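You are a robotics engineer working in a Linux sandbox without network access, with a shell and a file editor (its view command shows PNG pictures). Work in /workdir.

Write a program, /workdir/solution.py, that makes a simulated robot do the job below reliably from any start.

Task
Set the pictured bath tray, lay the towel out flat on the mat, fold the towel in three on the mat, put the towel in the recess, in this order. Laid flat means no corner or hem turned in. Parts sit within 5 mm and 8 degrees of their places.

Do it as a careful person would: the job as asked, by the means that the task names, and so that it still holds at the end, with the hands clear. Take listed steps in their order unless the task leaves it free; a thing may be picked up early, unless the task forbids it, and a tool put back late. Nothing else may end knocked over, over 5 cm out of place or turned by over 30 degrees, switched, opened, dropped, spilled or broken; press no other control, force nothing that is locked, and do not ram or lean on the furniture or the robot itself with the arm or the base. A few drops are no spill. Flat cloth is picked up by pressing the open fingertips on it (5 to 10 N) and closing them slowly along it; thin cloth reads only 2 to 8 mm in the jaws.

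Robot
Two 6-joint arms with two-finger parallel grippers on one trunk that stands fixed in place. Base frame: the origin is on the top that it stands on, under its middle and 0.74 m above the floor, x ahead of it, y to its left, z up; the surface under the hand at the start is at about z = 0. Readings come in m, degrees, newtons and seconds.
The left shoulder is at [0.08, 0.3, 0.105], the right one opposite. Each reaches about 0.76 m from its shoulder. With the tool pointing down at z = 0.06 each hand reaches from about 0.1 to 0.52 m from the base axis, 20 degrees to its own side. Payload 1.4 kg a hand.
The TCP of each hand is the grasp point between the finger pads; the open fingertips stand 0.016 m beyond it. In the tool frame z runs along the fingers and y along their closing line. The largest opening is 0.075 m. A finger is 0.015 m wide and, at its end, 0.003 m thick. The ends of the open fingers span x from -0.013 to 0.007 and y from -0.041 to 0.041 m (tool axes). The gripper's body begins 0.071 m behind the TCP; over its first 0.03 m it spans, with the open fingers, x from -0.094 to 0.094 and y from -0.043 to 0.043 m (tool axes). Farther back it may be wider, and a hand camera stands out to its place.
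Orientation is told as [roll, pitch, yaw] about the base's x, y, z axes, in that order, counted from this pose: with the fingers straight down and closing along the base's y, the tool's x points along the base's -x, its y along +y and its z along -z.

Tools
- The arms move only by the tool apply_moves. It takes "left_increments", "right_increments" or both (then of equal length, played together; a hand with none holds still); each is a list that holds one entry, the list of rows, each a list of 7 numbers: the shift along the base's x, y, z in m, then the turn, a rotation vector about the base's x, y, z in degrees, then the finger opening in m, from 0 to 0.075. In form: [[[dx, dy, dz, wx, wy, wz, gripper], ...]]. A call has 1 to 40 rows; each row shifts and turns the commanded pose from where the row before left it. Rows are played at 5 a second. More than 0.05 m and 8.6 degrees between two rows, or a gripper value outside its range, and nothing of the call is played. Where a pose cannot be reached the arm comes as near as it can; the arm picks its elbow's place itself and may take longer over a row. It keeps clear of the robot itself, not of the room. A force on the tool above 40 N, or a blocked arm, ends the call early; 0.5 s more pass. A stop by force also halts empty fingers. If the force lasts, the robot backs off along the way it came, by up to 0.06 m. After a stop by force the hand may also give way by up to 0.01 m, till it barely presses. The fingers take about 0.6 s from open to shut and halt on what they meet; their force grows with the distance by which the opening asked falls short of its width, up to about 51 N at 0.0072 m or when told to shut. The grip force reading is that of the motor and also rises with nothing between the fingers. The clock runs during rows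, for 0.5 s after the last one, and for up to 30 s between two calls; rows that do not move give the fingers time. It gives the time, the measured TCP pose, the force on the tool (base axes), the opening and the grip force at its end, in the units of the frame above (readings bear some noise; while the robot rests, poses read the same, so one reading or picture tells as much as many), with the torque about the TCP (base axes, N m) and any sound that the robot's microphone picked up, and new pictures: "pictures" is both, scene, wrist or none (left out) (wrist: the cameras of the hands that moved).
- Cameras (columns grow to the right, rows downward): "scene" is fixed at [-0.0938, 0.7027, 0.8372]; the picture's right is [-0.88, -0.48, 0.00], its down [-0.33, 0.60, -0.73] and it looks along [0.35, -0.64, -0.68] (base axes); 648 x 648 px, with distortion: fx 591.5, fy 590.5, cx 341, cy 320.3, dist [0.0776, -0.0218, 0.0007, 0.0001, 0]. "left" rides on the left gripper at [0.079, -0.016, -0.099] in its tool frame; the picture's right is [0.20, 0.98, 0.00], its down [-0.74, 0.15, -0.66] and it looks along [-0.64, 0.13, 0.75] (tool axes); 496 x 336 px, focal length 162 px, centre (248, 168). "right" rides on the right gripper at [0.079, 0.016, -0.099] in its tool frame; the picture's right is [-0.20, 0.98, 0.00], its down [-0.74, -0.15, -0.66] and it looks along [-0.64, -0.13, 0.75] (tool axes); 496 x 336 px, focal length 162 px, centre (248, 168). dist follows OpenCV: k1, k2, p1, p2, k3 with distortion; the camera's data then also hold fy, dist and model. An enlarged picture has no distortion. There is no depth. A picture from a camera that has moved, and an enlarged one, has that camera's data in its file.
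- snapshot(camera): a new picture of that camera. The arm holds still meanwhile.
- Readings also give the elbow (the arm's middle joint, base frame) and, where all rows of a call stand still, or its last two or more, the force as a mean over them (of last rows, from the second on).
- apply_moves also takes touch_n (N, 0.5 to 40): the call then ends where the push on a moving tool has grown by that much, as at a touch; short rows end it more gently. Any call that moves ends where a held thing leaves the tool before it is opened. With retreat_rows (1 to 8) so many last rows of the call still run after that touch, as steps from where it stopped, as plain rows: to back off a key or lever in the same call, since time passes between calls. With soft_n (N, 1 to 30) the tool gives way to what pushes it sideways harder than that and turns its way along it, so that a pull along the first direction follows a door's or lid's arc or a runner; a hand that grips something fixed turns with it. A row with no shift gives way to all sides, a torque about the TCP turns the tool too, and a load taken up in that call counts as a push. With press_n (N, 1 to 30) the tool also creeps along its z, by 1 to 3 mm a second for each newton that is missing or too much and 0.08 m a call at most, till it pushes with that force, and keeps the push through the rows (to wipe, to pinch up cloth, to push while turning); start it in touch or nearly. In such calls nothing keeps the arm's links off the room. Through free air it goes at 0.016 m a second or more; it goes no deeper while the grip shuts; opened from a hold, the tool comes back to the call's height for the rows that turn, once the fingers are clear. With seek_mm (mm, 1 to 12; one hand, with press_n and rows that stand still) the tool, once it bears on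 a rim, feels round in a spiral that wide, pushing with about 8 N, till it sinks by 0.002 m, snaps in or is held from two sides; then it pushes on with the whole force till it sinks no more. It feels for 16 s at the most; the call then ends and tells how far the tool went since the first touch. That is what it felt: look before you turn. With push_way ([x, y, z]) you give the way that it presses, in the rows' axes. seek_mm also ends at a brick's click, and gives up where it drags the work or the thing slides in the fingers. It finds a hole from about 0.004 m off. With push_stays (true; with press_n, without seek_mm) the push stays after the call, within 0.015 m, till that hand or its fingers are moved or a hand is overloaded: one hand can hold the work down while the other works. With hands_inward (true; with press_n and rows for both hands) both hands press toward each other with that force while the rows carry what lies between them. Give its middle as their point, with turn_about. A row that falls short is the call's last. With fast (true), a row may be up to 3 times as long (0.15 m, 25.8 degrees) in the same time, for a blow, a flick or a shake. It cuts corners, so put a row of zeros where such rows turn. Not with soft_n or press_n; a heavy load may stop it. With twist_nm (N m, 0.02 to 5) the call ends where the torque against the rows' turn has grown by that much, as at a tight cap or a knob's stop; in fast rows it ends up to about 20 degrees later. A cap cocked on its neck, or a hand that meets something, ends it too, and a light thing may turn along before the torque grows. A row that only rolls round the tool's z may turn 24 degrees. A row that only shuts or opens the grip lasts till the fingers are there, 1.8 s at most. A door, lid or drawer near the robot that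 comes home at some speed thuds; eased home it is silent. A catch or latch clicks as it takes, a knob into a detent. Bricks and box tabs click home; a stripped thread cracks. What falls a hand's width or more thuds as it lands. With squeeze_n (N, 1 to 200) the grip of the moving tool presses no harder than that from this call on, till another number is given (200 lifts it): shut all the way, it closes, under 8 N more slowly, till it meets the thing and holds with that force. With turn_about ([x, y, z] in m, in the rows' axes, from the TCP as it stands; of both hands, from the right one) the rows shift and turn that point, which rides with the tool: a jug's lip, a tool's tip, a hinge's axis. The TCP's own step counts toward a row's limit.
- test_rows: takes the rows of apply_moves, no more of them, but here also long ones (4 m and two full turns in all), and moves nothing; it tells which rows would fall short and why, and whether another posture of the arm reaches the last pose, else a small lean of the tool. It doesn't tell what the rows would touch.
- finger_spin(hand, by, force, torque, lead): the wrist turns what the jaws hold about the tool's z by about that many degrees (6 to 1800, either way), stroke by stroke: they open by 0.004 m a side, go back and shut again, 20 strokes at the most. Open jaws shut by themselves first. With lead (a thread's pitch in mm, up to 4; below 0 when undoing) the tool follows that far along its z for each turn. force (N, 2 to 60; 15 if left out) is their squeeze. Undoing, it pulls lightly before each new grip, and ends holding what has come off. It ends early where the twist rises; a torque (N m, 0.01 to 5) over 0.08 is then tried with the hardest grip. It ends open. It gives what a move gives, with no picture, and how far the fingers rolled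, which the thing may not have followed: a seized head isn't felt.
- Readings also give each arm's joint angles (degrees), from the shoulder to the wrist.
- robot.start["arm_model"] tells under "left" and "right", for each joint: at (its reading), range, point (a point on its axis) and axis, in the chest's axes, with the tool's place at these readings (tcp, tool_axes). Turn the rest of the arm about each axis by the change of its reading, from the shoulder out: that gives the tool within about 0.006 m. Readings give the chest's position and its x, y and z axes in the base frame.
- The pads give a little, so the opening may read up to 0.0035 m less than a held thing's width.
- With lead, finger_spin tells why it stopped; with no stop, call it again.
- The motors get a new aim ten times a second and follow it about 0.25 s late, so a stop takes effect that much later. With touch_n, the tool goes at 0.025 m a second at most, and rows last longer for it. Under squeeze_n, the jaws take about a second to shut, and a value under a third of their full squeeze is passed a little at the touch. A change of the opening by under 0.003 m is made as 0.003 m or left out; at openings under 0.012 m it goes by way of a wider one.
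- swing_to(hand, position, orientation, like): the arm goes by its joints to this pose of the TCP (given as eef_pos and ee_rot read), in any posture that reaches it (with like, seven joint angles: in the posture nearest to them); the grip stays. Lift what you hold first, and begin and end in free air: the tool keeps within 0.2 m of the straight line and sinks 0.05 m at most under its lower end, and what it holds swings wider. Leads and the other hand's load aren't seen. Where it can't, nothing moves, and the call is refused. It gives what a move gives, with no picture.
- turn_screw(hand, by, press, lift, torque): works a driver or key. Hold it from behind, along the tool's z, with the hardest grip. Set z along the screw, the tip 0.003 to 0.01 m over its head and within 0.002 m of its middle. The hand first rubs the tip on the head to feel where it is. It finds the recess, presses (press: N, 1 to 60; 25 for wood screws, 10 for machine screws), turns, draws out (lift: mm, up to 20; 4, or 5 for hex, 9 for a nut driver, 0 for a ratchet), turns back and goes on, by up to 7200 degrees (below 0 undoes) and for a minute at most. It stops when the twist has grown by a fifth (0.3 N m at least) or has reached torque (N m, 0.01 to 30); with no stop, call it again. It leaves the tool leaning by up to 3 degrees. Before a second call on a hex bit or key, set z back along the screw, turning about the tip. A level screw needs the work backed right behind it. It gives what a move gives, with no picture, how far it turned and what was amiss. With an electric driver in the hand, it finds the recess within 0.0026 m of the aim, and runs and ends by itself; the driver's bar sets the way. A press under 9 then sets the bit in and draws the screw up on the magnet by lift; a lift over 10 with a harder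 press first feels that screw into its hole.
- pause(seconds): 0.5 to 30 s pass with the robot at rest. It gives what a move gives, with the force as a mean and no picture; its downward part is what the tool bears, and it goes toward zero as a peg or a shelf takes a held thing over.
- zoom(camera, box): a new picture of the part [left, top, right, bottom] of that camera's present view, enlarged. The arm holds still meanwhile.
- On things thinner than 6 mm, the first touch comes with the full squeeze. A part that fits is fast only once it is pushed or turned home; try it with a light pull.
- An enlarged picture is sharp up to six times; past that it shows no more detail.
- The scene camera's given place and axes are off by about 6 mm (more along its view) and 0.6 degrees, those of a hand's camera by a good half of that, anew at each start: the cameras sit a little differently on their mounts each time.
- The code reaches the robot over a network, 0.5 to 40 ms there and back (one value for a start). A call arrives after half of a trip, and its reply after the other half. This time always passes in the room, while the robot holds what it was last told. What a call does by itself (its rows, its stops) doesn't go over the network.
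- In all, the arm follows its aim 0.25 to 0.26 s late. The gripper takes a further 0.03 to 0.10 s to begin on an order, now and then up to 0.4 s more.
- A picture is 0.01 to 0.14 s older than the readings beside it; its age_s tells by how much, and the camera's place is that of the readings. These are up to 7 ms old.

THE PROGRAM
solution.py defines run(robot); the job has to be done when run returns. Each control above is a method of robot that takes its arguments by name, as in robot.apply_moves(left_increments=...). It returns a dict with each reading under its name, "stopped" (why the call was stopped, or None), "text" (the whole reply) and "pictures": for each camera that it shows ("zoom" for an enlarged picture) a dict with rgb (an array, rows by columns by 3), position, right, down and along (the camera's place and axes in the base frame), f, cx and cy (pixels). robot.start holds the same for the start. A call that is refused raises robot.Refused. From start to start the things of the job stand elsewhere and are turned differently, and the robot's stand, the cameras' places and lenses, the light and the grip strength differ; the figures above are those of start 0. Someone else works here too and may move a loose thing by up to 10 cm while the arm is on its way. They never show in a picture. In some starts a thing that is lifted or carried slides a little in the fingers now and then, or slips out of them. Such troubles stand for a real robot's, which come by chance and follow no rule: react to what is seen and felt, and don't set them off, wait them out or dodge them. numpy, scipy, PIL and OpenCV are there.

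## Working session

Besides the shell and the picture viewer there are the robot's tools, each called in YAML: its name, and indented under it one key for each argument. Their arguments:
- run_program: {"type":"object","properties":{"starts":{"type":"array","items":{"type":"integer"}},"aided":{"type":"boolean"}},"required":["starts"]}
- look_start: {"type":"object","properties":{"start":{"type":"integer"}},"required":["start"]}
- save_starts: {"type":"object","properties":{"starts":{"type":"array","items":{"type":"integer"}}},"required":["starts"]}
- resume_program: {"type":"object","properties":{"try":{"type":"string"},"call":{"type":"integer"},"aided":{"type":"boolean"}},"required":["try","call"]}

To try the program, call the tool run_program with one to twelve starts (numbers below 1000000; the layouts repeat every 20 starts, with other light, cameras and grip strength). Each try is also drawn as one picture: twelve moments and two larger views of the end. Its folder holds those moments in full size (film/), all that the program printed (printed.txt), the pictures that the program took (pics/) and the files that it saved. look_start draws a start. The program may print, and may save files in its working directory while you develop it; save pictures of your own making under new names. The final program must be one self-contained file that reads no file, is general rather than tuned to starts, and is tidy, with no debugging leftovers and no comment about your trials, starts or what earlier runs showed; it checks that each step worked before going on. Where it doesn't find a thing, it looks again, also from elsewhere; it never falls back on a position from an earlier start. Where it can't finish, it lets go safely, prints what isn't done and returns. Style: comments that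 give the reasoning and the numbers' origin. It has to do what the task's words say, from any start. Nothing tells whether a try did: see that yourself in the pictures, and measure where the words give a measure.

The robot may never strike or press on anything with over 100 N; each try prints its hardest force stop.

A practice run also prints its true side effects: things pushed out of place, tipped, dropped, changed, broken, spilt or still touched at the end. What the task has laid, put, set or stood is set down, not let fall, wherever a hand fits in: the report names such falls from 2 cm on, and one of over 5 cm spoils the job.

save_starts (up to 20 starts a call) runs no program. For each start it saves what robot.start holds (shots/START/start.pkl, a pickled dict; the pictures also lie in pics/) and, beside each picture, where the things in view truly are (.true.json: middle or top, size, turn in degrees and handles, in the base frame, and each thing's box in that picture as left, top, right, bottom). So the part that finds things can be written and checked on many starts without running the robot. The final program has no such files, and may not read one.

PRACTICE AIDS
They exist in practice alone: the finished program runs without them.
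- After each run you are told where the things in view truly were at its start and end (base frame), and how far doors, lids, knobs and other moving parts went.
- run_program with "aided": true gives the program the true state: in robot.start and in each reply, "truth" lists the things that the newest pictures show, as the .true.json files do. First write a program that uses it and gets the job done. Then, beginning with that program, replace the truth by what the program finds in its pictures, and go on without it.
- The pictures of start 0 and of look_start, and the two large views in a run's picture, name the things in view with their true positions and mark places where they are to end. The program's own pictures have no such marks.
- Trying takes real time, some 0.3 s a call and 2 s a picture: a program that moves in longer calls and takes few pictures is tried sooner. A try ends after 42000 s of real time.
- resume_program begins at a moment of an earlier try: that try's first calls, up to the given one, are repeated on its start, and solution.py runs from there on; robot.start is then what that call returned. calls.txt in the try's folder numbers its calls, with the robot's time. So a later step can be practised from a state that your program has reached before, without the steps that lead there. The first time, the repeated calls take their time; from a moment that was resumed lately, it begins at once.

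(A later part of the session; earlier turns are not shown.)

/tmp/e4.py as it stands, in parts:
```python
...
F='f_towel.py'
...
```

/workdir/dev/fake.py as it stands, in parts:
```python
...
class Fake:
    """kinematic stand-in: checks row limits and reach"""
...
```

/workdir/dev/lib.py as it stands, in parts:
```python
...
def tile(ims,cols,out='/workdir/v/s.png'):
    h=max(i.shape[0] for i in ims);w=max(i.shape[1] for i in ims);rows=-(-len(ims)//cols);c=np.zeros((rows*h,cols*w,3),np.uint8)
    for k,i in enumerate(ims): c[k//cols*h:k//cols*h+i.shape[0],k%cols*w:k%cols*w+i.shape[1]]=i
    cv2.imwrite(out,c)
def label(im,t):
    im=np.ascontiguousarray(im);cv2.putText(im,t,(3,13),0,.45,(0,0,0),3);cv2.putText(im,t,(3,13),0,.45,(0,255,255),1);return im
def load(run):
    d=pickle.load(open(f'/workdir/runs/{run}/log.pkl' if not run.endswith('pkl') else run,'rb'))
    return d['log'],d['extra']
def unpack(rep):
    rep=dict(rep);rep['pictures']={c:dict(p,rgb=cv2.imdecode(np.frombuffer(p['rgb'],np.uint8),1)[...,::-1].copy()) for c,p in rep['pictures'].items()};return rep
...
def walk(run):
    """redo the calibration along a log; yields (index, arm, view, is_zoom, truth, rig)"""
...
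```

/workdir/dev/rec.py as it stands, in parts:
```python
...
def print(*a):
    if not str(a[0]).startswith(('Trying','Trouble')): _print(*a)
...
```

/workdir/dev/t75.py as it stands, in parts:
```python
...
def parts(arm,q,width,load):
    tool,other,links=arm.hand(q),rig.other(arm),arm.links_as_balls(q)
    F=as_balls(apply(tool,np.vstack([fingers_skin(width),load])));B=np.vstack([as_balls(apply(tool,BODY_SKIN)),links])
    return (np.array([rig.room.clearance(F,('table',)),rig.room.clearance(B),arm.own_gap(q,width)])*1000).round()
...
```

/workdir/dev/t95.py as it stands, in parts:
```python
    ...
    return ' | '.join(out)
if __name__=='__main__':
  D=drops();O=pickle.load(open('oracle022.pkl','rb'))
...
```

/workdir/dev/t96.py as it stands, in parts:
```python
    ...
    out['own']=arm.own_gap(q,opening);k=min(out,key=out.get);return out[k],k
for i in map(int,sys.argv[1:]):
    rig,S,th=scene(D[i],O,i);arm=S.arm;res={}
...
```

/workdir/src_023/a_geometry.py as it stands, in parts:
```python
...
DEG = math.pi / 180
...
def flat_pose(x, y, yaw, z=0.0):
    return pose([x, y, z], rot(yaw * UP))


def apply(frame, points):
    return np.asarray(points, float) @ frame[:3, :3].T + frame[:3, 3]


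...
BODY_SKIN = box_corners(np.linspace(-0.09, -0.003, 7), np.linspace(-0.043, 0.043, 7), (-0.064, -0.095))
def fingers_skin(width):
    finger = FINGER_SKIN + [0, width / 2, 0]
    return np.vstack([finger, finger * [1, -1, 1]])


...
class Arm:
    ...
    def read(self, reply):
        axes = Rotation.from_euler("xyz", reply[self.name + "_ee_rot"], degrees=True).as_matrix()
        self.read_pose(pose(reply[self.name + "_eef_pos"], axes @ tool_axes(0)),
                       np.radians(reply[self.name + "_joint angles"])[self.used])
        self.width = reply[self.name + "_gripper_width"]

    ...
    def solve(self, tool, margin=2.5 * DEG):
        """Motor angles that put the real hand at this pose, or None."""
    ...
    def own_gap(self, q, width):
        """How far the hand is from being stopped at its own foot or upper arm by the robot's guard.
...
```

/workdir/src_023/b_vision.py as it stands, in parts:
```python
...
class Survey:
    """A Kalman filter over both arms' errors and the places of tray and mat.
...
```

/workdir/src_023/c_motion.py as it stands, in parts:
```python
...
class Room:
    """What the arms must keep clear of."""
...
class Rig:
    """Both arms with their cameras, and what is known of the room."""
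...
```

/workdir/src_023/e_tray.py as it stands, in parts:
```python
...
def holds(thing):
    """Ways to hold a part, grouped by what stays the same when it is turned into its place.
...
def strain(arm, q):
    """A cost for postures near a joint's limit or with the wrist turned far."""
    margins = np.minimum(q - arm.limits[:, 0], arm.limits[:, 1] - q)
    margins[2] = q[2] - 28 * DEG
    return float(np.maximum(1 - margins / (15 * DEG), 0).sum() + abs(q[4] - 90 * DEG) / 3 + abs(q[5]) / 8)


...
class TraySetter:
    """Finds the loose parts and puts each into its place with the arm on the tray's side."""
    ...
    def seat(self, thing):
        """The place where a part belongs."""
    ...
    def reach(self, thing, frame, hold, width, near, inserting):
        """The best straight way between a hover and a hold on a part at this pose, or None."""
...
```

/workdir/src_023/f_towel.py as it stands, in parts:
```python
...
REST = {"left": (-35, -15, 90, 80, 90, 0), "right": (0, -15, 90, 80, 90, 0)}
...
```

```bash
cd /workdir/runs; sed -n '/DROP mouth/,/DROP lot/p' 023_start52/notes.txt | grep -v "stock\|closely" | cut -c1-170 | head -50; cat ../dev/lib.py | head -80
```

```text
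[31 61s] DROP mouthwash 11/12 [ 495. -323.   53.]
[31 61s] TROUBLE forced
[40 75s] LIES mouthwash [0.494, -0.404, 0.015] 90 133.0 age 1
[40 75s] pick plan mouthwash 4.5 tilt -8 0.039 table face 90 to 90
[43 99s] last look True 1.51 err(1,-1,-1) tilt 89/90
[46 104s] gripped 0.0292 0.03 err(1,-1,-1) tilt 89/90
[49 106s] held True 0.92 at [ 469.5 -429.8   47.5] moved [-1.1 -0.1  0.8] err(2,0,0) tilt 90/91
[49 106s] LOW none 10.7s
[52 124s] held False 0.92 at [  60.6 -647.4   40.2] moved [ 0.1 -0.4 -0.3] err(-1,-0,3) tilt 91/90
[57 127s] held False 0.87 at [  60.2 -643.8   18.2] moved [ 0.2 -0.1  0.1] err(-2,-1,3) tilt 90/89
[60 129s] held False 0.88 at [  58.2 -644.9   17.9] moved [-0.1 -0.   0. ] err(-3,-1,3) tilt 90/89
[60 129s] probe [-1.3  0.1  3. ] 2.9 0.0 drift [0. 0. 0.] [1.5, 2.3, 1.5]
[61 130s] down 2.4 [-0.4, 0.9, 3.8]
[73 144s] LIES mouthwash [0.05, -0.6, 0.015] 90 0.0 age 1
[73 144s] pick plan mouthwash 0.4 tilt 37 0.06 tray face 90 to 0
[76 157s] last look False 1.34 err(-2,-3,1) tilt 94/90
[82 164s] TROUBLE a move was stopped in row 1 (right hand): the force on the tool passed its limit at 40 N (the readings are from after the stop); the commanded pose is n
[109 299s] LIES mouthwash [0.233, -0.639, 0.27] 23 164.0 age 1
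[109 299s] FAILED the mouthwash was not found
[111 316s] pick plan lotion 0.0 tilt 21 0.06 tray face 0 to 0
[114 324s] last look True 0.04 err(-26,-81,17) tilt 0/69
[114 324s] TROUBLE the lotion is no longer where it was
[124 339s] LIES lotion [0.524, -0.381, 0.029] 69 113.0 age 1
[124 339s] pick plan lotion 1.1 tilt -11 0.06 table face 90 to 90
[127 360s] last look True 1.31 err(0,-0,-0) tilt 73/69
[130 367s] gripped 0.0292 0.03 err(0,-0,-0) tilt 73/69
[133 368s] held True 0.81 at [ 506.5 -410.6   46.7] moved [-1.8 -1.2  0. ] err(1,-1,-1) tilt 71/69
[134 370s] LOW none 9.7s
[135 384s] DROP lotion 17/27 [ 231. -641.  145.]
import sys,glob,json,pickle,os,time
import numpy as np,cv2
for _f in sorted(glob.glob('/workdir/src/*.py')): exec(compile(open(_f).read(),_f,'exec'))
np.set_printoptions(precision=3,suppress=True,linewidth=170)
def start(i): return pickle.load(open(f'/workdir/shots/{i}/start.pkl','rb'))
def truth0(i):
    T={}
    for c in ['scene','left','right']:
        for t in json.load(open(f'/workdir/shots/{i}/pics/000_{c}.true.json'))['things']: T[t['name']]=t
    return T
def loadpic(path):
    c=json.load(open(path+'.json'));c['rgb']=cv2.imread(path+'.png')[...,::-1].copy();return c
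def dots(view,pts,k=2,col=(255,0,0),im=None):
    if im is None: im=cv2.resize(view.rgb[...,::-1],None,fx=k,fy=k,interpolation=cv2.INTER_CUBIC)
    for u,v in np.clip(pts,-99,9999)*k: cv2.circle(im,(int(u),int(v)),1,col,-1)
    return im
def tile(ims,cols,out='/workdir/v/s.png'):
    h=max(i.shape[0] for i in ims);w=max(i.shape[1] for i in ims);rows=-(-len(ims)//cols);c=np.zeros((rows*h,cols*w,3),np.uint8)
    for k,i in enumerate(ims): c[k//cols*h:k//cols*h+i.shape[0],k%cols*w:k%cols*w+i.shape[1]]=i
    cv2.imwrite(out,c)
def label(im,t):
    im=np.ascontiguousarray(im);cv2.putText(im,t,(3,13),0,.45,(0,0,0),3);cv2.putText(im,t,(3,13),0,.45,(0,255,255),1);return im
def load(run):
    d=pickle.load(open(f'/workdir/runs/{run}/log.pkl' if not run.endswith('pkl') else run,'rb'))
    return d['log'],d['extra']
def unpack(rep):
    rep=dict(rep);rep['pictures']={c:dict(p,rgb=cv2.imdecode(np.frombuffer(p['rgb'],np.uint8),1)[...,::-1].copy()) for c,p in rep['pictures'].items()};return rep
class Stub:
    def snapshot(s,camera): return s.rep
    def zoom(s,**k): return s.rep
def walk(run):
    """redo the calibration along a log; yields (index, arm, view, is_zoom, truth, rig)"""
    log,_=load(run);st=Stub();st.start=unpack(log[0][2]);rig=Rig(st);truth={};views=[];last={}
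    for k,(name,kw,rep,wall) in enumerate(log):
        for t in rep.get('truth') or []: truth[t['name']]=dict(t,seen=k)
        if 'left_ee_rot' in rep:
            for a in rig.arms:a.read(rep)
        if name not in('snapshot','zoom'): continue
        st.rep=rep=unpack(rep)
        if kw['camera']=='scene':
            p=list(rep['pictures'].values())[0];views.append(View(p,camera_pose(p)));yield k,None,views[-1],name=='zoom',truth,rig;continue
        arm=getattr(rig,kw['camera'])
        if name=='zoom':
            v=rig.view(arm,rep['pictures']['zoom']).at(last[arm].frame);v.fitted=last[arm].fitted;yield k,arm,v,True,truth,rig;continue
        v=last[arm]=rig.look(arm)
        if rig.survey is None:
            views.append(v)
            if arm is rig.right:
                tray=find_rectangle(views,like_wood,TRAY_HALF,TRAY_TOP);mat=find_rectangle(views,like_mat,np.full(2,MAT_HALF),0.0)
                rig.survey=Survey(rig.arms,tray,mat);rig.room=Room(rig.survey)
                for a,w in zip(rig.arms,views[-2:]):
                    w=w.at(a.camera());w.frame,w.fitted=rig.survey.locate(w,a,a.q);last[a]=w;yield k,a,w,False,truth,rig
        else: yield k,arm,v,False,truth,rig
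def to_est(rig,truth):
    """transform from the true base frame to the survey's frame (through the tray)"""
    rec=truth['recess'];return rig.survey.tray@inverse(flat_pose(rec['top'][0],rec['top'][1],(rec['yaw']+90)*DEG)@pose([0,-RECESS_Y,0]))
def overlay(v,rig,k=1):
    P=np.vstack([apply(rig.survey.tray,np.vstack([TRAY_RIM,TRAY_HOLLOWS])[:,:3]),apply(rig.survey.mat,MAT_RIM[:,:3])]);P=P[v.depth(P)>.02][::2]
    im=cv2.resize(v.rgb[...,::-1],None,fx=k,fy=k,interpolation=cv2.INTER_CUBIC)
    for u,w in np.clip(v.project(P),-9,9999)*k:
        if 0<=int(w)<im.shape[0] and 0<=int(u)<im.shape[1]: im[int(w),int(u)]=(0,0,255)
    return im
def ortho(v,xr,yr,step=.002,z=0.0):
    g=table_grid(xr,yr,step)[::-1,::-1]+z*UP;px=v.project(g);im=v.sample(px,v.rgb.astype(np.float32))*((px>0)&(px<v.size)).all(axis=-1)[...,None]
    return np.ascontiguousarray(im[...,::-1].astype(np.uint8)),lambda p:(int((g[0,0,1]-p[1])/step),int((g[0,0,0]-p[0])/step))
def runs(n): return sorted([os.path.basename(p) for p in glob.glob(f'/workdir/runs/{n}_*')],key=lambda s:int(s.split('start')[1]))
def cached():
    D=pickle.load(open('/workdir/dev/views.pkl','rb'))
    for run,L in D.items():
        for d in L:
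            v=View.__new__(View);v.__dict__.update(d['view']);v.hidden=v.hidden.astype(np.float32);v.smooth=cv2.GaussianBlur(v.rgb.astype(np.float32),(0,0),.7);d['view']=v
        yield run,L
NAMES={'mouthwash':'mouthwash bottle','lotion':'lotion bottle','bath oil':'bath oil bottle','tub':'cotton bud tub','lid':'tub lid','dish':'soap dish','soap':'soap bar'}
def draw(im,v,th,f,col,k=1):
    if v.depth(th.corners(f)).min()<.02: return
    for h in th.hulls:
        px=np.clip(v.project(apply(f,h))*k-.5,-9999,9999);cv2.polylines(im,[cv2.convexHull(px.round().astype(np.int32))],True,col,1)
def helds():
    L=pickle.load(open('/workdir/dev/held.pkl','rb'))
    for d in L:
```

```bash
cd /workdir/dev; cat > t104.py <<'E'
from lib import *
log,_=load(sys.argv[1])
for k in range(int(sys.argv[2]),int(sys.argv[3])):
    n,kw,r,_=log[k]
    if n!='apply_moves': print(k,n);continue
    rows=np.array(kw['right_increments'][0]) if 'right_increments' in kw else np.zeros((1,7))
    tr={t['name']:t for t in r.get('truth') or []}
    print(k,len(rows),(rows[:,:3].sum(0)*1000).round(),'g',rows[0,6].round(3),rows[-1,6].round(3),{a:b for a,b in kw.items() if 'incr' not in a},'pos',r['right_eef_pos'],'F',r['right_ft_force'],'w',r['right_gripper_width'],r['right_grasp_force'],(r['stopped'] or '')[:30])
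E
python3 t104.py 023_start52 74 88; python3 t104.py 023_start55 228 242;  python3 t104.py 023_start62 200 212; python3 t104.py 023_start60 356 368
```

```text
74 21 [-463. -177. -256.] g 0.014 0.06 {} pos [0.0474, -0.5907, 0.0912] F [0.0, -4.0, 2.0] w 0.0596 0.0 
75 snapshot
76 zoom
77 3 [  9.   0. -26.] g 0.06 0.06 {} pos [0.0564, -0.5871, 0.0652] F [-1.4, -3.1, 0.8] w 0.0596 0.0 
78 5 [ -2.  -1. -51.] g 0.06 0.06 {} pos [0.0537, -0.5868, 0.0225] F [-1.1, 4.5, 10.1] w 0.0596 0.1 
79 2 [-1. -4. -2.] g 0.06 0.06 {} pos [0.0528, -0.5869, 0.022] F [2.0, 7.3, 15.8] w 0.0593 0.0 
80 2 [ 4. -3. -2.] g 0.06 0.06 {} pos [0.0538, -0.5868, 0.0218] F [-0.2, 12.3, 19.5] w 0.0593 0.1 
81 2 [ -3. -14.   8.] g 0.06 0.06 {} pos [0.0525, -0.5863, 0.0193] F [1.3, 18.6, 19.9] w 0.0593 0.1 
82 3 [0. 0. 0.] g 0.0 0.0 {'squeeze_n': 12} pos [0.0468, -0.5911, 0.0211] F [0.9, 0.7, 2.4] w 0.0412 0.0 stopped in row 1 (right hand):
83 2 [0. 0. 0.] g 0.0 0.0 {} pos [0.047, -0.5911, 0.021] F [-1.0, -0.2, 0.4] w 0.0292 14.4 
84 7 [  5.   5. 113.] g 0.0 0.0 {} pos [0.0511, -0.5847, 0.1226] F [0.1, -0.8, -3.1] w 0.0292 14.5 
85 12 [274.  91. 124.] g 0.0 0.014 {} pos [0.3213, -0.496, 0.2543] F [-1.2, 2.5, -4.5] w 0.0292 14.7 
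86 snapshot
87 9 [198.  40. -37.] g 0.014 0.014 {} pos [0.5144, -0.4492, 0.2197] F [-5.4, 1.9, -4.4] w 0.0292 14.9 
228 33 [-157.   90. -176.] g 0.014 0.048 {} pos [0.3147, -0.5072, 0.0848] F [1.3, -1.9, 1.2] w 0.0479 0.1 
229 snapshot
230 zoom
231 1 [  3.   0. -14.] g 0.048 0.048 {} pos [0.3211, -0.5109, 0.084] F [-1.3, 0.3, 3.6] w 0.0482 0.3 
232 5 [ -5.   2. -51.] g 0.048 0.048 {} pos [0.3123, -0.5067, 0.0321] F [-2.7, 3.1, 11.4] w 0.0479 0.0 
233 3 [ 7. -3.  8.] g 0.048 0.048 {} pos [0.3122, -0.5061, 0.0328] F [-2.6, 2.3, 10.4] w 0.0479 0.1 
234 2 [13. -7.  3.] g 0.048 0.048 {} pos [0.3128, -0.5065, 0.0319] F [-9.5, 8.4, 10.8] w 0.0482 0.0 
235 2 [-1.  6. -8.] g 0.048 0.048 {} pos [0.3136, -0.5053, 0.032] F [-8.3, 6.2, 16.4] w 0.0479 0.1 
236 3 [0. 0. 0.] g 0.0 0.0 {'squeeze_n': 12} pos [0.3191, -0.5068, 0.0309] F [0.4, 1.1, 2.8] w 0.0361 0.0 stopped in row 1 (right hand):
237 2 [0. 0. 0.] g 0.0 0.0 {} pos [0.3193, -0.5063, 0.0309] F [-0.5, 0.3, 0.9] w 0.0294 11.1 
238 7 [  3.  -3. 122.] g 0.0 0.0 {} pos [0.3232, -0.5073, 0.1414] F [-0.3, 0.2, -2.9] w 0.0291 11.2 
239 26 [104.   4. 117.] g 0.0 0.014 {} pos [0.4249, -0.5047, 0.2685] F [-2.6, 4.6, -4.2] w 0.0291 11.3 
240 snapshot
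241 11 [-205. -101.   54.] g 0.014 0.014 {} pos [0.2235, -0.6108, 0.3154] F [0.2, -4.5, 2.5] w 0.0291 11.0 
200 4 [ -0.   1. -14.] g 0.0 0.0 {} pos [0.4297, -0.3087, 0.0939] F [0.6, 1.6, 7.2] w 0.0292 11.9 
201 3 [ -5.  -1. -18.] g 0.0 0.0 {} pos [0.4298, -0.3092, 0.093] F [2.1, 0.4, 17.7] w 0.0292 12.0 
202 3 [ -4.   0. -15.] g 0.0 0.0 {} pos [0.4291, -0.3088, 0.091] F [1.4, 1.4, 22.7] w 0.0292 12.3 
203 3 [ -4.  -0. -13.] g 0.0 0.0 {} pos [0.4284, -0.3091, 0.0872] F [0.2, 3.4, 27.5] w 0.0292 12.2 
204 snapshot
205 zoom
206 4 [ -5.   1. -16.] g 0.0 0.0 {} pos [0.4283, -0.3093, 0.0853] F [0.5, 1.8, 32.3] w 0.0292 12.3 
207 3 [ -5.   1. -14.] g 0.0 0.0 {} pos [0.428, -0.3095, 0.0839] F [-0.6, 3.9, 38.0] w 0.0292 12.5 
208 3 [ -4.   1. -13.] g 0.0 0.0 {} pos [0.4299, -0.3085, 0.0941] F [1.0, 1.1, 5.9] w 0.0292 12.4 stopped in row 3 (right hand):
209 snapshot
210 zoom
211 22 [-311. -284.  -34.] g 0.0 0.0 {} pos [0.1239, -0.5958, 0.0555] F [-1.1, -1.7, 1.7] w 0.0292 12.4 
356 snapshot
357 10 [  95.  151. -141.] g 0.014 0.014 {} pos [0.3837, -0.5013, 0.1848] F [-0.5, -0.7, 0.5] w 0.015 0.1 
358 snapshot
359 zoom
360 33 [-57. 152. -78.] g 0.014 0.071 {} pos [0.3291, -0.3453, 0.1069] F [3.1, -0.7, 5.5] w 0.0714 0.0 
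361 snapshot
362 zoom
363 2 [ -4.  -5. -21.] g 0.071 0.071 {} pos [0.3296, -0.3472, 0.1052] F [1.0, 1.3, 17.2] w 0.0714 0.2 
364 5 [ -5.  -0. -59.] g 0.071 0.071 {} pos [0.3301, -0.3462, 0.1075] F [-1.1, -0.2, 7.7] w 0.0714 0.0 stopped in row 5 (right hand):
365 2 [0. 0. 0.] g 0.071 0.071 {} pos [0.33, -0.346, 0.1079] F [-1.5, 0.2, 6.6] w 0.0715 0.1 
366 3 [ 3. -0. 32.] g 0.071 0.071 {} pos [0.3304, -0.3464, 0.1269] F [-2.2, 1.2, -1.8] w 0.0715 0.0 
367 16 [ 77. -91. 142.] g 0.071 0.014 {} pos [0.4066, -0.4388, 0.2721] F [-2.9, 0.1, -3.7] w 0.0355 0.0 
```

```bash
cd /workdir/runs; sed -n '/DROP lid/,/DROP dish/p' 023_start61/notes.txt | grep -v "stock . [mbtds]\|stock . lot" | cut -c1-170 | head -42; echo; sed -n '/DROP lid/,$p' 023_start53/notes.txt | grep -v "stock . [mbtl]\|stock . soap\|closely" | cut -c1-170 | head -75
```

```text
[334 577s] DROP lid 6/12 [ 238. -359.   56.]
[334 577s] TROUBLE forced
[343 591s] closely lid 3.68 err(2,-5,0) tilt 180/180
[343 591s] stock 3 lid 3.58 err(2,-5,0) tilt 180/180
[343 591s] LIES lid [0.185, -0.355, 0.009] 180 -62.0 age 1
[343 591s] pick plan lid 1.3 tilt -40 0.07100000000000001 table face 180 to 96
[346 602s] last look True 3.41 err(-1,-0,2) tilt 180/180
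[349 609s] gripped 0.0396 0.041 err(0,-0,2) tilt 180/180
[352 610s] held True 1.15 at [ 181.2 -361.1   60.7] moved [-0.  -1.7  0.1] err(-0,-1,1) tilt 176/179
[352 610s] LOW 0.4s n 16 mean 36 max 48 gap ends 28 37 min 18
[355 616s] held True 1.16 at [ 385.  -408.7   38.9] moved [-0.2  0.1 -0.1] err(-2,2,1) tilt 95/100
[358 618s] held True 1.07 at [ 386.6 -410.5   25. ] moved [ 0.  -0.1  0.2] err(-1,2,2) tilt 97/101
[361 619s] held True 1.13 at [ 388.7 -412.1   24. ] moved [ 0.5 -0.3 -0.1] err(-1,1,1) tilt 98/99
[361 619s] probe [ 2.1 -0.7  2. ] 2.5 0.0 drift [0. 0. 0.] [1.9, -0.8, 2.1]
[362 621s] down 1.5 [-0.9, -0.2, 4.3]
[371 634s] closely lid 1.78 err(-0,1,-3) tilt 90/90
[371 634s] stock 3 lid 1.68 err(-0,1,-3) tilt 90/90
[371 634s] LIES lid [0.401, -0.413, 0.021] 90 66.0 age 1
[371 634s] pick plan lid 0.4 tilt -6 0.07100000000000001 table face 90 to 33
[374 644s] last look True 2.41 err(1,-1,-2) tilt 90/90
[374 644s] pick plan lid 0.1 tilt 41 0.07100000000000001 tub face 90 to 0
[377 648s] last look False 2.94 err(-2,2,2) tilt 90/90
[377 648s] pick plan lid 0.5 tilt -6 0.07100000000000001 table face 90 to 33
[380 653s] last look True 2.44 err(-1,-0,1) tilt 90/90
[380 653s] TROUBLE it is not clear how the lid lies
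[389 667s] closely lid 3.91 err(0,-0,0) tilt 90/90
[389 667s] stock 3 lid 3.81 err(0,-0,0) tilt 90/90
[389 667s] LIES lid [0.401, -0.413, 0.021] 90 66.0 age 1
[389 667s] pick plan lid 0.5 tilt -6 0.07100000000000001 table face 90 to 33
[392 676s] last look True 2.46 err(1,0,0) tilt 90/90
[392 676s] pick plan lid 0.1 tilt 41 0.07100000000000001 tub face 90 to 0
[395 681s] last look False 2.98 err(-1,1,3) tilt 90/90
[395 681s] pick plan lid 0.5 tilt -6 0.07100000000000001 table face 90 to 33
[398 687s] last look True 2.46 err(-1,-0,2) tilt 90/90
[398 687s] TROUBLE it is not clear how the lid lies
[407 701s] closely lid 4.0 err(0,-0,1) tilt 90/90
[407 701s] stock 3 lid 3.9 err(0,-0,1) tilt 90/90
[407 701s] LIES lid [0.401, -0.413, 0.021] 90 66.0 age 1
[407 701s] pick plan lid 0.5 tilt -6 0.07100000000000001 table face 90 to 33
[410 711s] last look True 2.43 err(1,0,1) tilt 90/90
[410 711s] pick plan lid 0.1 tilt 41 0.07100000000000001 tub face 90 to 0
[413 716s] last look False 2.9 err(-1,1,3) tilt 90/90

[284 439s] DROP lid 6/10 [ 280. -360.   80.]
[284 439s] TROUBLE forced
[293 454s] stock 3 dish 1.41 err(0,-3,-2) tilt 0/0 yaw -0
[293 454s] LIES lid [0.307, -0.401, 0.009] 0 -34.0 age 1
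[293 454s] pick plan lid 0.2 tilt 0 0.07100000000000001 tub face 0 to 0
[296 461s] last look True 2.37 err(0,0,2) tilt 0/0
[301 470s] gripped 0.0397 0.041 err(1,0,2) tilt 0/0
[304 471s] held True 0.79 at [ 304.4 -403.2   38.2] moved [ 0.2 -1.3 -0.4] err(0,-0,0) tilt 1/0
[304 471s] LOW 1.2s n 14 mean 72 max 112 gap ends 25 15 min 18
[307 478s] held True 0.75 at [ 239.6 -306.5  106. ] moved [ 0.3 -0.  -0.4] err(-1,-0,-0) tilt 2/1
[311 481s] held True 0.75 at [ 242.5 -305.8   90.3] moved [-0.3 -0.   0.3] err(-0,-0,0) tilt 0/1
[314 483s] held True 0.77 at [ 242.4 -306.3   81.9] moved [-0.1  0.   0.1] err(-0,0,-0) tilt 1/1
[314 483s] probe [-0.8 -0.5  3.9] 3.7 0.002999999999999995 drift [0. 0. 0.] [2.8, 0.2, 1.6]
[315 485s] down -0.6 [-0.3, 0.5, 2.9]
[319 488s] CHECK lid 0 True 2.33 [-2.3 -1.3  0.3] err(-2,-0,0) tilt 2/0 [0.246, -0.306, 0.087]
[319 488s] TROUBLE the dish is out of reach
[328 520s] stock 3 dish 2.27 err(-1,1,-1) tilt 0/0 yaw 0
[328 520s] LIES dish [0.237, -0.511, 0.009] 0 -62.0 age 1
[328 520s] pick plan dish 0.2 tilt 14 0.075 table face 0 to 0
[331 535s] last look False 2.09 err(-0,0,1) tilt 0/0 yaw 0
[334 541s] gripped 0.0498 0.05 err(-0,-1,1) tilt 0/0 yaw 0
[337 542s] held False 0.86 at [ 231.1 -511.1   38.2] moved [-0.1  1.1  0.2] err(0,-1,1) tilt 0/1 yaw 0
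[337 542s] LOW 0.2s n 12 mean 26 max 37 gap ends 36 61 min 38
[338 545s] DROP dish 7/18 [ 247. -493.   32.]
[338 545s] TROUBLE forced
[347 558s] stock 3 dish 2.17 err(-0,0,1) tilt 2/0 yaw -0
[347 558s] LIES dish [0.244, -0.501, 0.009] 0 -48.0 age 1
[347 558s] FAILED the dish is out of reach
[349 575s] FAILED the soap has no dish to go on
[357 589s] TROUBLE the dish is out of reach
[366 614s] stock 3 dish 2.05 err(-1,0,0) tilt 2/0 yaw -1
[366 614s] LIES dish [0.244, -0.501, 0.009] 0 -48.0 age 1
[366 614s] pick plan dish 0.1 tilt 12 0.075 table face 0 to 0
[369 631s] last look False 2.03 err(-1,0,2) tilt 2/0 yaw -0
[373 638s] gripped 0.0498 0.05 err(-1,0,2) tilt 2/0 yaw -0
[376 639s] held False 0.9 at [ 233.7 -499.2   36.9] moved [ 0.5  0.6 -0.6] err(-0,-1,2) tilt 1/1 yaw -0
[376 639s] LOW 0.3s n 11 mean 26 max 36 gap ends 43 61 min 49
[379 644s] held True 0.9 at [ 298.6 -461.2   18.2] moved [ 0.4 -0.1 -0.3] err(1,-1,0) tilt 1/0 yaw -0
[385 649s] held True 0.91 at [ 298.3 -458.6    2.7] moved [ 0.1 -0.1 -0.2] err(-1,-1,1) tilt 0/0 yaw -1
[388 651s] held True 0.93 at [ 297.9 -459.9    2.5] moved [ 0.1  0.1 -0.1] err(-1,-1,0) tilt 1/1 yaw -0
[388 651s] probe [-0.9 -1.1  2.5] 2.3 0.0 drift [0. 0. 0.] [-1.9, 1.8, -1.2]
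[389 653s] down 0.1 [2.5, -1.0, 4.2]
[393 656s] CHECK dish 0 True 2.15 [ 0.8 -0.4  0.2] err(0,-1,0) tilt 0/0 yaw -0 [0.303, -0.457, 0.009]
[393 656s] pick plan dish 1.4 tilt -42 0.075 tray face 0 to 0
[396 666s] last look True 2.39 err(-0,0,1) tilt 0/0 yaw -0
[400 674s] gripped 0.0498 0.05 err(-0,0,1) tilt 0/0 yaw 1
[403 675s] held True 1.06 at [ 297.5 -459.6   38.4] moved [2.  0.4 0.3] err(0,-1,1) tilt 2/1 yaw -0
[403 675s] LOW 3.3s n 22 mean 71 max 121 gap ends 36 10 min 14
[407 690s] held True 0.93 at [ 163.1 -308.1   42.4] moved [-0.1  0.4  0.5] err(-0,-0,0) tilt 1/1 yaw -0
[410 692s] held True 0.91 at [ 166.7 -306.    26. ] moved [-0.  -0.2 -0.4] err(-1,-1,0) tilt 1/1 yaw 0
[413 694s] held True 0.98 at [ 165.7 -307.    21.6] moved [-0.1  0.   0.2] err(-1,-1,-0) tilt 0/1 yaw -0
[413 694s] probe [-1.1 -0.8  4.6] 4.1 0.0 drift [0. 0. 0.] [2.0, 2.7, 5.5]
[416 696s] held True 0.97 at [ 169.4 -302.6   30.1] moved [ 0.  -0.1 -0.2] err(-0,-1,0) tilt 1/3 yaw -0
[422 700s] held True 1.0 at [ 169.1 -303.2   27.8] moved [-0.1  0.1  0.3] err(-1,-0,-0) tilt 1/2 yaw -1
[425 703s] held True 0.94 at [ 164.  -308.3   23.5] moved [-0.  -0.   0.1] err(-1,0,0) tilt 2/0 yaw -1
[425 703s] probe [-2.8 -2.2  6.5] 6.2 0.0 drift [-0.8 -0.7  0. ] [0.4, 0.5, 8.6]
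[428 705s] held True 0.96 at [ 167.6 -304.4   31.5] moved [ 0.  -0.1 -0.3] err(-0,-0,1) tilt 1/2 yaw -0
[434 709s] held True 0.95 at [ 170.3 -305.3   26.3] moved [-0.  -0.1  0. ] err(-0,0,0) tilt 1/2 yaw -0
[437 712s] held True 0.97 at [ 169.6 -308.2   24.8] moved [0.  0.2 0.4] err(-1,0,1) tilt 1/1 yaw -0
[437 712s] probe [ 2.8 -2.1  7.8] 7.0 0.0 drift [-3.1 -2.4  0. ] [-1.1, 2.4, 4.2]
[440 714s] held True 0.96 at [ 175.1 -302.5   33.3] moved [-0.  -0.1 -0.5] err(0,-0,-1) tilt 2/3 yaw 0
[446 718s] held True 0.96 at [ 166.4 -299.9   27.4] moved [-0.   0.1  0.4] err(-0,0,0) tilt 0/2 yaw -0
[449 721s] held True 0.96 at [ 164.6 -304.6   23.2] moved [0.1 0.  0.2] err(-1,-0,0) tilt 1/1 yaw 0
[449 721s] probe [-2.2  1.5  6.2] 5.7 0.0 drift [-2.3 -3.7  0. ] [0.0, 2.2, 10.8]
[452 723s] held True 0.95 at [ 169.  -300.5   29.6] moved [ 0.1 -0.1 -0.6] err(0,-0,-0) tilt 1/2 yaw 0
[456 725s] held True 0.96 at [ 169.7 -300.9   27.8] moved [-0.   0.1  0.4] err(0,-1,-0) tilt 1/0 yaw -0
[459 727s] held True 0.96 at [ 167.6 -304.3   24. ] moved [ 0.1 -0.1  0. ] err(-1,0,0) tilt 1/0 yaw 0
[459 727s] probe [0.8 1.8 7. ] 6.6 0.0 drift [-2.8 -3.3  0. ] [-0.2, 2.9, 9.1]
[462 729s] held True 0.95 at [ 171.6 -299.9   31.7] moved [-0.2 -0.  -0.2] err(-0,0,-0) tilt 0/2 yaw -1
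[468 734s] held True 0.98 at [ 170.6 -303.9   27.2] moved [-0.1  0.   0. ] err(-0,0,0) tilt 1/2 yaw -0
[471 736s] held True 0.95 at [ 166.8 -307.7   22.4] moved [0.  0.1 0.2] err(-1,-1,0) tilt 0/1 yaw -0
[471 736s] probe [-0.1 -1.6  5.4] 5.1 0.0 drift [-3.4 -2.9  0. ] [1.1, -0.6, 8.5]
[474 738s] held True 0.95 at [ 169.9 -303.    31.8] moved [-0.  -0.1 -0.3] err(0,0,-0) tilt 0/2 yaw -0
[480 743s] held True 0.97 at [ 175.7 -302.2   27.5] moved [-0.  -0.1 -0. ] err(-0,0,0) tilt 0/3 yaw -1
[486 747s] held True 0.99 at [ 174.5 -303.9   27.9] moved [0.  0.2 0.4] err(-0,0,-0) tilt 1/3 yaw -1
```

```bash
cd /workdir/runs; for f in 0{1,2}*_start{13,33,1,21,41,61}/notes.txt; do [ -f $f ] && { echo $f; grep -E "pick plan dish|CHECK dish|TROUBLE the dish|FAILED" $f | cut -c1-130 | head -6; }; done 2>/dev/null | tail -70; grep -n "POCKET\|HOLE" ../src/b_vision.py | head
```

```text
013_start13/notes.txt
[267 301s] pick plan dish 0.1 tilt 21 0.075 table
[290 326s] CHECK dish 0 True 2.09 [ 0.3 -1.5  0.8] err(-0,-1,1) tilt 1/0 yaw -0 [0.307, -0.451, 0.009]
[290 326s] pick plan dish 0.0 tilt 1 0.075 table
[315 351s] CHECK dish 0 True 2.16 [ 0.2 -1.2  0.6] err(0,-1,1) tilt 1/0 yaw -1 [0.304, -0.458, 0.009]
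[315 351s] pick plan dish 0.0 tilt 15 0.075 table
[338 374s] CHECK dish 0 True 1.97 [ 0.4 -1.5  0.5] err(-0,-1,1) tilt 1/0 yaw -0 [0.306, -0.459, 0.009]
011_start1/notes.txt
012_start1/notes.txt
[166 205s] pick plan dish 0.0 tilt 0 0.075 tray
[216 251s] CHECK dish 1.6 [0.85 0.78] [ 2.5 -0.7 -2.6] err(0,-0,-4) tilt 2/0 yaw -0 [0.172, -0.257, 0.026]
[608 685s] FAILED the towel could not be laid out flat
020_start13/notes.txt
021_start33/notes.txt
[307 305s] pick plan dish 0.2 tilt 21 0.075 table
[335 363s] CHECK dish 0 True 2.06 [ 1.1  0.8 -0.7] err(-0,-0,1) tilt 0/0 yaw 0 [0.305, -0.457, 0.009]
[335 363s] pick plan dish 0.5 tilt -35 0.075 tray
[362 408s] CHECK dish 0 True 2.19 [ 1.4  1.2 -0.5] err(0,0,-1) tilt 2/0 yaw 0 [0.171, -0.306, 0.026]
020_start1/notes.txt
021_start21/notes.txt
[152 191s] pick plan dish 0.2 tilt -14 0.075 tray
[208 246s] CHECK dish 0 True 2.23 [2.4 1.4 0.7] err(1,1,1) tilt 2/0 yaw -1 [0.171, -0.256, 0.026]
[354 458s] FAILED the soap could not be put in its place
[455 666s] FAILED the soap could not be put in its place
[511 779s] FAILED the soap could not be put in its place
[768 1211s] FAILED the soap could not be put in its place
022_start41/notes.txt
[318 657s] FAILED the bath oil could not be put in its place
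[356 753s] FAILED the tub was not found
[358 758s] FAILED the lid has no tub to go on
[360 760s] TROUBLE the dish is out of reach
[370 786s] TROUBLE the dish is out of reach
[380 812s] TROUBLE the dish is out of reach
023_start61/notes.txt
[479 840s] FAILED the lid could not be put in its place
[481 844s] pick plan dish 0.2 tilt -14 0.075 tray face 0 to 0
[500 878s] pick plan dish 1.2 tilt -7 0.068 tray face 0 to 0
[523 909s] CHECK dish 0 True 2.09 [ 0.9  0.2 -0.8] err(-0,0,-1) tilt 1/0 yaw 0 [0.171, -0.257, 0.026]
331:HOLE_X = {"mouthwash": 0.1357, "lotion": 0.0743, "bath oil": 0.012, "tub": -0.0582}
332:POCKET_X, POCKET_HALF = -0.135, np.array([0.027, 0.0382])
360:     rectangle((POCKET_X, ROW_Y), POCKET_HALF, TRAY_TOP - 0.002, 0.004, 0.004)]
362:       for name, x in HOLE_X.items()])
```

```bash
cd /workdir/dev; python3 t104.py 023_start53 404 440 | grep -v "snap\|zoom" | cut -c1-150
```

```text
404 40 [-115.  183.   30.] g 0.0 0.0 {} pos [0.1843, -0.2712, 0.0943] F [2.1, 1.0, -1.4] w 0.0498 23.9 
405 9 [ -6. -21. -29.] g 0.0 0.0 {} pos [0.1718, -0.2988, 0.0702] F [0.4, -0.8, 0.3] w 0.0498 22.7 
408 4 [  3.   2. -15.] g 0.0 0.0 {} pos [0.175, -0.2958, 0.0545] F [0.3, -1.1, -0.1] w 0.0498 23.1 
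411 5 [-1. -2. -9.] g 0.0 0.0 {} pos [0.1742, -0.2971, 0.0495] F [2.0, 2.7, 5.5] w 0.0498 23.1 
414 4 [ 4.  6. 21.] g 0.0 0.0 {} pos [0.1772, -0.2932, 0.059] F [0.4, -0.1, -4.0] w 0.0498 23.0 
417 2 [-6. -9. -9.] g 0.0 0.0 {} pos [0.1734, -0.3, 0.0568] F [-0.1, 0.0, 0.0] w 0.0498 23.4 
418 2 [ 5. 13. -1.] g 0.0 0.0 {} pos [0.1762, -0.2943, 0.056] F [-0.4, -2.4, -1.0] w 0.0498 23.5 
419 2 [-5. -9. -0.] g 0.0 0.0 {} pos [0.1745, -0.2977, 0.0557] F [0.6, 2.3, -1.0] w 0.0498 23.5 
420 2 [ 4. 10.  0.] g 0.0 0.0 {} pos [0.177, -0.2936, 0.0558] F [-1.3, -1.7, -0.5] w 0.0498 23.2 
423 5 [ -7. -11. -12.] g 0.0 0.0 {} pos [0.1729, -0.299, 0.051] F [0.4, 0.5, 8.6] w 0.0498 23.4 
426 4 [ 5.  6. 21.] g 0.0 0.0 {} pos [0.1755, -0.2949, 0.0596] F [-0.5, -0.9, -2.9] w 0.0498 23.2 
429 3 [ 7. -0. -7.] g 0.0 0.0 {} pos [0.1771, -0.2961, 0.0569] F [-2.0, -1.8, -0.6] w 0.0498 22.5 
430 2 [-2. -5. -2.] g 0.0 0.0 {} pos [0.1778, -0.2978, 0.0552] F [-0.6, 3.1, -1.1] w 0.0498 23.2 
431 2 [ 5. 10.  0.] g 0.0 0.0 {} pos [0.1823, -0.292, 0.0548] F [0.4, -1.3, -0.6] w 0.0498 23.3 
432 2 [ -9. -12.   3.] g 0.0 0.0 {} pos [0.1783, -0.2957, 0.055] F [1.5, 1.0, -1.9] w 0.0498 23.2 
435 5 [  1.   1. -14.] g 0.0 0.0 {} pos [0.1779, -0.2991, 0.0525] F [-1.1, 2.4, 4.2] w 0.0498 23.2 
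438 4 [ 4.  6. 21.] g 0.0 0.0 {} pos [0.1823, -0.2939, 0.0622] F [-0.1, -0.7, -2.6] w 0.0498 23.3 
```

```bash
cd /workdir/dev; cat > t105.py <<'E'
from lib import *
log,_=load(sys.argv[1]);ims=[]
for k in map(int,sys.argv[2:]):
    r=unpack(log[k][2]);p=list(r['pictures'].values())[0];ims.append(label(p['rgb'][...,::-1].copy(),str(k)))
tile(ims,3)
E
python3 t105.py 023_start53 412 413 424 425 458 459; ls ../runs/023_start53/film
```

```text
00_0s.png
01_41s.png
02_87s.png
03_137s.png
04_206s.png
05_300s.png
06_416s.png
07_574s.png
08_791s.png
09_952s.png
10_1115s.png
11_1300s.png
```

View /workdir/v/s.png

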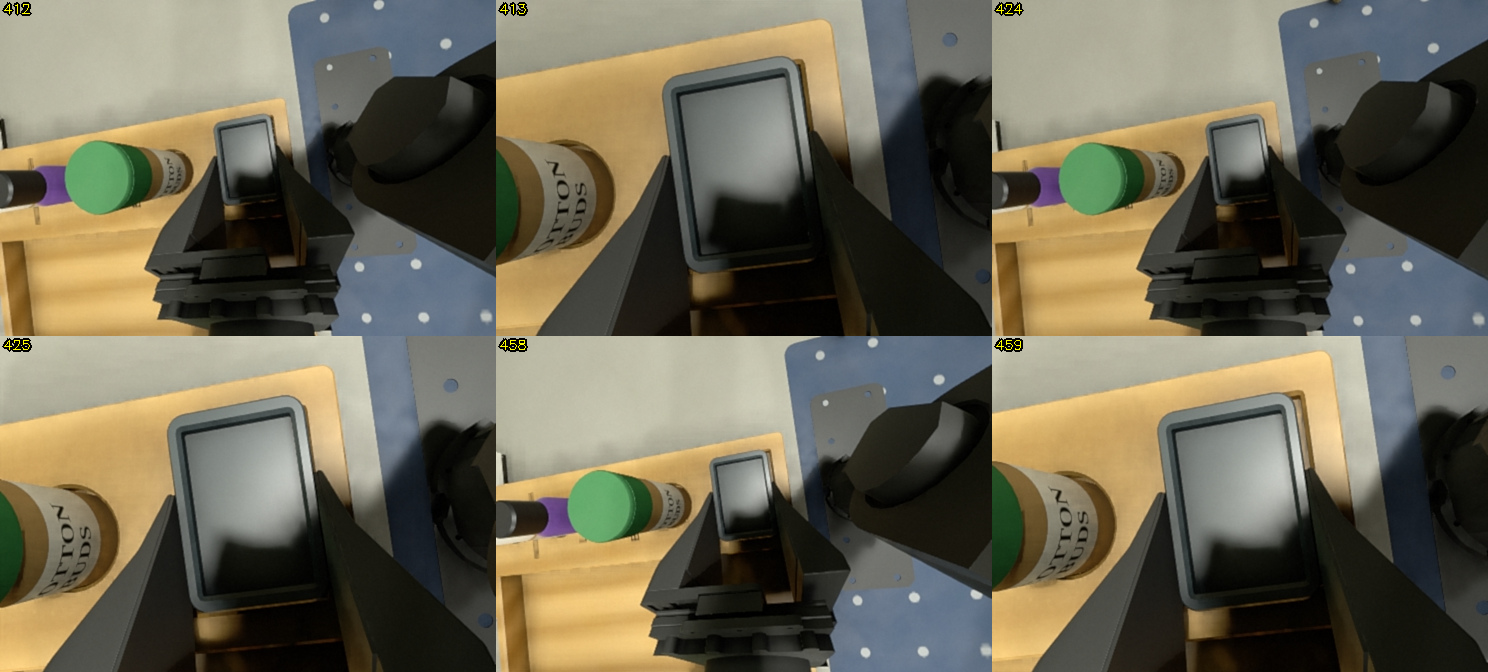

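```bash
cd /workdir/dev; cat > t106.py <<'E'
from fake import *
from t96 import why
run=sys.argv[1];K=int(sys.argv[2])
for k,arm,v,z,truth,rig in walk(run):
    if k>=K: break
pickle.dump((rig.survey.places,rig.right.error,truth),open('/tmp/st.pkl','wb'))
E
cat > t107.py <<'E'
from fake import *
import lib
src=open('t96.py').read();exec(src[src.index('def why'):src.index('for i in map')])
places,error,truth=pickle.load(open('/tmp/st.pkl','rb'))
def make(lay=13):
    rig=Rig(Fake(lay));rig.survey=Survey(rig.arms,places[:3],places[3:]);rig.room=Room(rig.survey);rig.left.q=np.radians(REST['left']);rig.right.error=error;S=TraySetter(rig)
    for n in ('mouthwash','lotion','bath oil','tub','lid'):
        th=S.parts[n];th.frame=S.seat(th).frame;rig.room.things[n]=th;S.placed.append(n)
    return rig,S
if __name__=='__main__':
  rig,S=make();th=S.parts['dish'];pl=S.seat(th);arm=S.arm;print(pl.frame[:3,3],error[:10]/DEG)
  for tilt,width,cost,g in sorted(holds(th),key=lambda h:(h[1],h[0])):
    if abs(tilt)>56: continue
    out=[]
    for spin in (0,180):
        tool=pl.frame@flat_pose(0,0,spin*DEG)@g[0];q=arm.solve(tool,4*DEG)
        if q is None: continue
        r=S.reach(th,pl.frame@flat_pose(0,0,spin*DEG),g[0],width,('table','tray'),True)
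        rig.survey.tray;F=apply(tool,np.vstack([fingers_skin(width),BODY_SKIN]))
        out.append('own %d strain %.1f low %d %s q%s'%(arm.own_gap(q,width+.009)*1000,strain(arm,q),F[:,2].min()*1000-24,r and round(r.cost,1),(q/DEG).round()))
    if out: print(tilt,width,*out)
E
sed -i 's/^from t96 import why$//' t106.py; python3 t106.py 023_start53 396; python3 t107.py
```

```text
[ 0.167 -0.306  0.017] [-1.807 -0.017 -0.439  0.628 -2.169  1.669  0.052  0.099  0.507  0.275]
-56 0.004 own -66 strain 0.2 low -22 None q[156.  -1. 168.  66. 112. -16.]
-49 0.004 own 23 strain 0.6 low -8 None q[  7.  28. 119.  82.  87.   2.]
-49 0.004 own -77 strain 0.2 low -8 None q[152. -17. 168.  74. 113. -22.] own 19 strain 0.7 low -8 None q[ -7.  28. 119.  82.  98.  -7.]
-42 0.004 own -77 strain 0.9 low 0 None q[-137.  -32.  166.   79.   66.   33.] own 20 strain 0.4 low 0 None q[  7.  21. 122.  79.  88.   3.]
-42 0.004 own -78 strain 0.8 low 0 None q[145. -33. 167.  81. 115. -30.] own 15 strain 0.5 low 0 None q[ -8.  21. 122.  79.  98.  -8.]
-35 0.004 own -69 strain 0.9 low 0 None q[-125.  -46.  164.   83.   65.   48.] own 16 strain 0.2 low 0 None q[  8.  14. 126.  76.  88.   4.]
-35 0.004 own 10 strain 0.2 low 0 None q[ -8.  14. 125.  76.  97.  -9.]
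-28 0.004 own -58 strain 1.0 low 1 None q[-105.  -57.  162.   83.   66.   71.] own 11 strain 0.0 low 1 None q[  8.   7. 129.  73.  88.   5.]
-28 0.004 own 5 strain 0.1 low 1 None q[ -9.   7. 129.  73.  97. -10.]
-21 0.004 own -47 strain 0.8 low 1 None q[-78. -63. 159.  79.  72. 101.] own 5 strain 0.0 low 1 None q[  9.  -1. 133.  70.  89.   6.]
-21 0.004 own -47 strain 1.2 low 1 None q[  76.  -67.  159.   82.  112. -108.] own -1 strain 0.1 low 1 None q[-10.  -1. 132.  70.  96. -11.]
-14 0.004 own 0 strain 0.0 low 1 None q[ 10.  -9. 136.  67.  90.   7.]
-14 0.004 own -8 strain 0.1 low 1 None q[-11.  -9. 136.  67.  95. -13.]
-7 0.004 own -5 strain 0.0 low 1 None q[ 11. -16. 139.  64.  91.   8.]
-7 0.004 own -14 strain 0.1 low 1 None q[-12. -16. 139.  64.  94. -14.]
0 0.004 own -11 strain 0.0 low 2 None q[ 12. -24. 142.  62.  92.   9.]
0 0.004 own -22 strain 0.0 low 2 None q[-13. -23. 142.  62.  92. -16.]
7 0.004 own -14 strain 0.0 low 1 None q[ 13. -32. 145.  60.  93.  11.]
7 0.004 own -27 strain 0.0 low 1 None q[-15. -31. 145.  60.  90. -18.]
14 0.004 own -18 strain 0.1 low 1 None q[ 15. -40. 148.  59.  95.  13.]
14 0.004 own -30 strain 0.1 low 1 None q[-18. -39. 148.  58.  88. -20.]
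21 0.004 own -19 strain 0.1 low 1 None q[ 19. -50. 151.  58.  98.  15.]
21 0.004 own -32 strain 0.1 low 1 None q[-22. -48. 151.  58.  84. -23.]
28 0.004 own -15 strain 0.1 low 1 None q[ 24. -59. 154.  59. 103.  20.]
28 0.004 own -28 strain 0.1 low 1 None q[-29. -57. 154.  59.  79. -28.]
35 0.004 own -9 strain 0.2 low 1 None q[ 34. -68. 156.  61. 110.  27.]
35 0.004 own -16 strain 0.2 low 1 None q[-39. -65. 156.  61.  71. -37.]
42 0.004 own -20 strain 0.4 low 1 None q[ 52. -74. 158.  66. 123.  41.]
42 0.004 own -20 strain 0.3 low 1 None q[-57. -70. 158.  66.  58. -52.]
49 0.004 own -30 strain 1.0 low 1 None q[ 83. -69. 159.  80. 140.  77.]
49 0.004 own -31 strain 0.8 low 1 None q[-83. -65. 159.  79.  44. -83.]
-56 0.05 own 0 strain 0.2 low -22 None q[ 58.  21. 138.  72. 118. -22.] own 12 strain 0.2 low -22 None q[-58.  22. 137.  73.  67.  18.]
-49 0.05 own 5 strain 0.2 low -8 2.9 q[ 56.  12. 140.  71. 117. -26.] own 6 strain 0.2 low -8 None q[-56.  14. 139.  72.  68.  22.]
-42 0.05 own 3 strain 0.2 low 0 2.9 q[ 54.   4. 142.  69. 115. -31.] own 1 strain 0.2 low 0 None q[-54.   6. 141.  70.  70.  26.]
-35 0.05 own 0 strain 0.2 low 0 None q[ 51.  -4. 144.  69. 113. -36.] own -3 strain 0.2 low 0 None q[-52.  -2. 142.  69.  72.  31.]
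-28 0.05 own 0 strain 0.2 low 1 None q[ 47. -12. 145.  68. 110. -42.] own -7 strain 0.2 low 1 None q[-48. -10. 144.  68.  75.  36.]
-21 0.05 own -2 strain 0.2 low 1 None q[ 42. -20. 146.  68. 107. -48.] own -9 strain 0.2 low 1 None q[-43. -18. 145.  68.  78.  42.]
-14 0.05 own -4 strain 0.2 low 1 None q[ 36. -26. 147.  68. 103. -56.] own -11 strain 0.2 low 1 None q[-37. -25. 146.  67.  82.  50.]
-7 0.05 own -6 strain 0.2 low 1 None q[ 29. -31. 147.  67.  98. -63.] own -11 strain 0.1 low 1 None q[-31. -30. 147.  67.  87.  57.]
0 0.05 own -8 strain 0.2 low 2 None q[ 21. -35. 147.  68.  92. -72.] own -12 strain 0.2 low 2 None q[-23. -34. 147.  67.  92.  64.]
7 0.05 own -9 strain 0.2 low 1 None q[ 11. -37. 147.  69.  85. -81.] own -13 strain 0.2 low 1 None q[-14. -37. 147.  68.  99.  73.]
14 0.05 own -10 strain 0.3 low 1 None q[  1. -38. 147.  71.  78. -92.] own -13 strain 0.3 low 1 None q[ -4. -38. 147.  70. 106.  84.]
21 0.05 own -10 strain 0.5 low 1 None q[ -11.  -35.  146.   74.   72. -104.] own -12 strain 0.3 low 1 None q[  8. -36. 146.  73. 113.  96.]
28 0.05 own -10 strain 1.0 low 1 None q[ 19. -32. 146.  76. 118. 109.]
```

```bash
cd /workdir/dev; grep -l test_rows *.py; cat e7.py | head -50; grep -l "guards.pkl" *.py
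```

```text
e6.py
ed2.py
def run(robot):
    lay=layout(robot);robot=Rec(robot);note(lay);CAP[0]=620
    if lay%2: FOLD['wipe']=0
    try:
        rig=Rig(robot);find_workplace(rig)
        calibrate_over(rig, rig.right, rig.survey.tray, (-0.14, 0.15), (-0.09, 0.1))
        calibrate_over(rig, rig.left, rig.survey.mat, (-0.18, 0.19), (-0.25, 0))
        TowelHandler(rig).work();print('done')
    except TimeUp: print('time up')
    except Exception: note(traceback.format_exc());print(traceback.format_exc()[-100:])
    print(round(CLOCK[0]))
    save_log()
t43.py
t48.py
```

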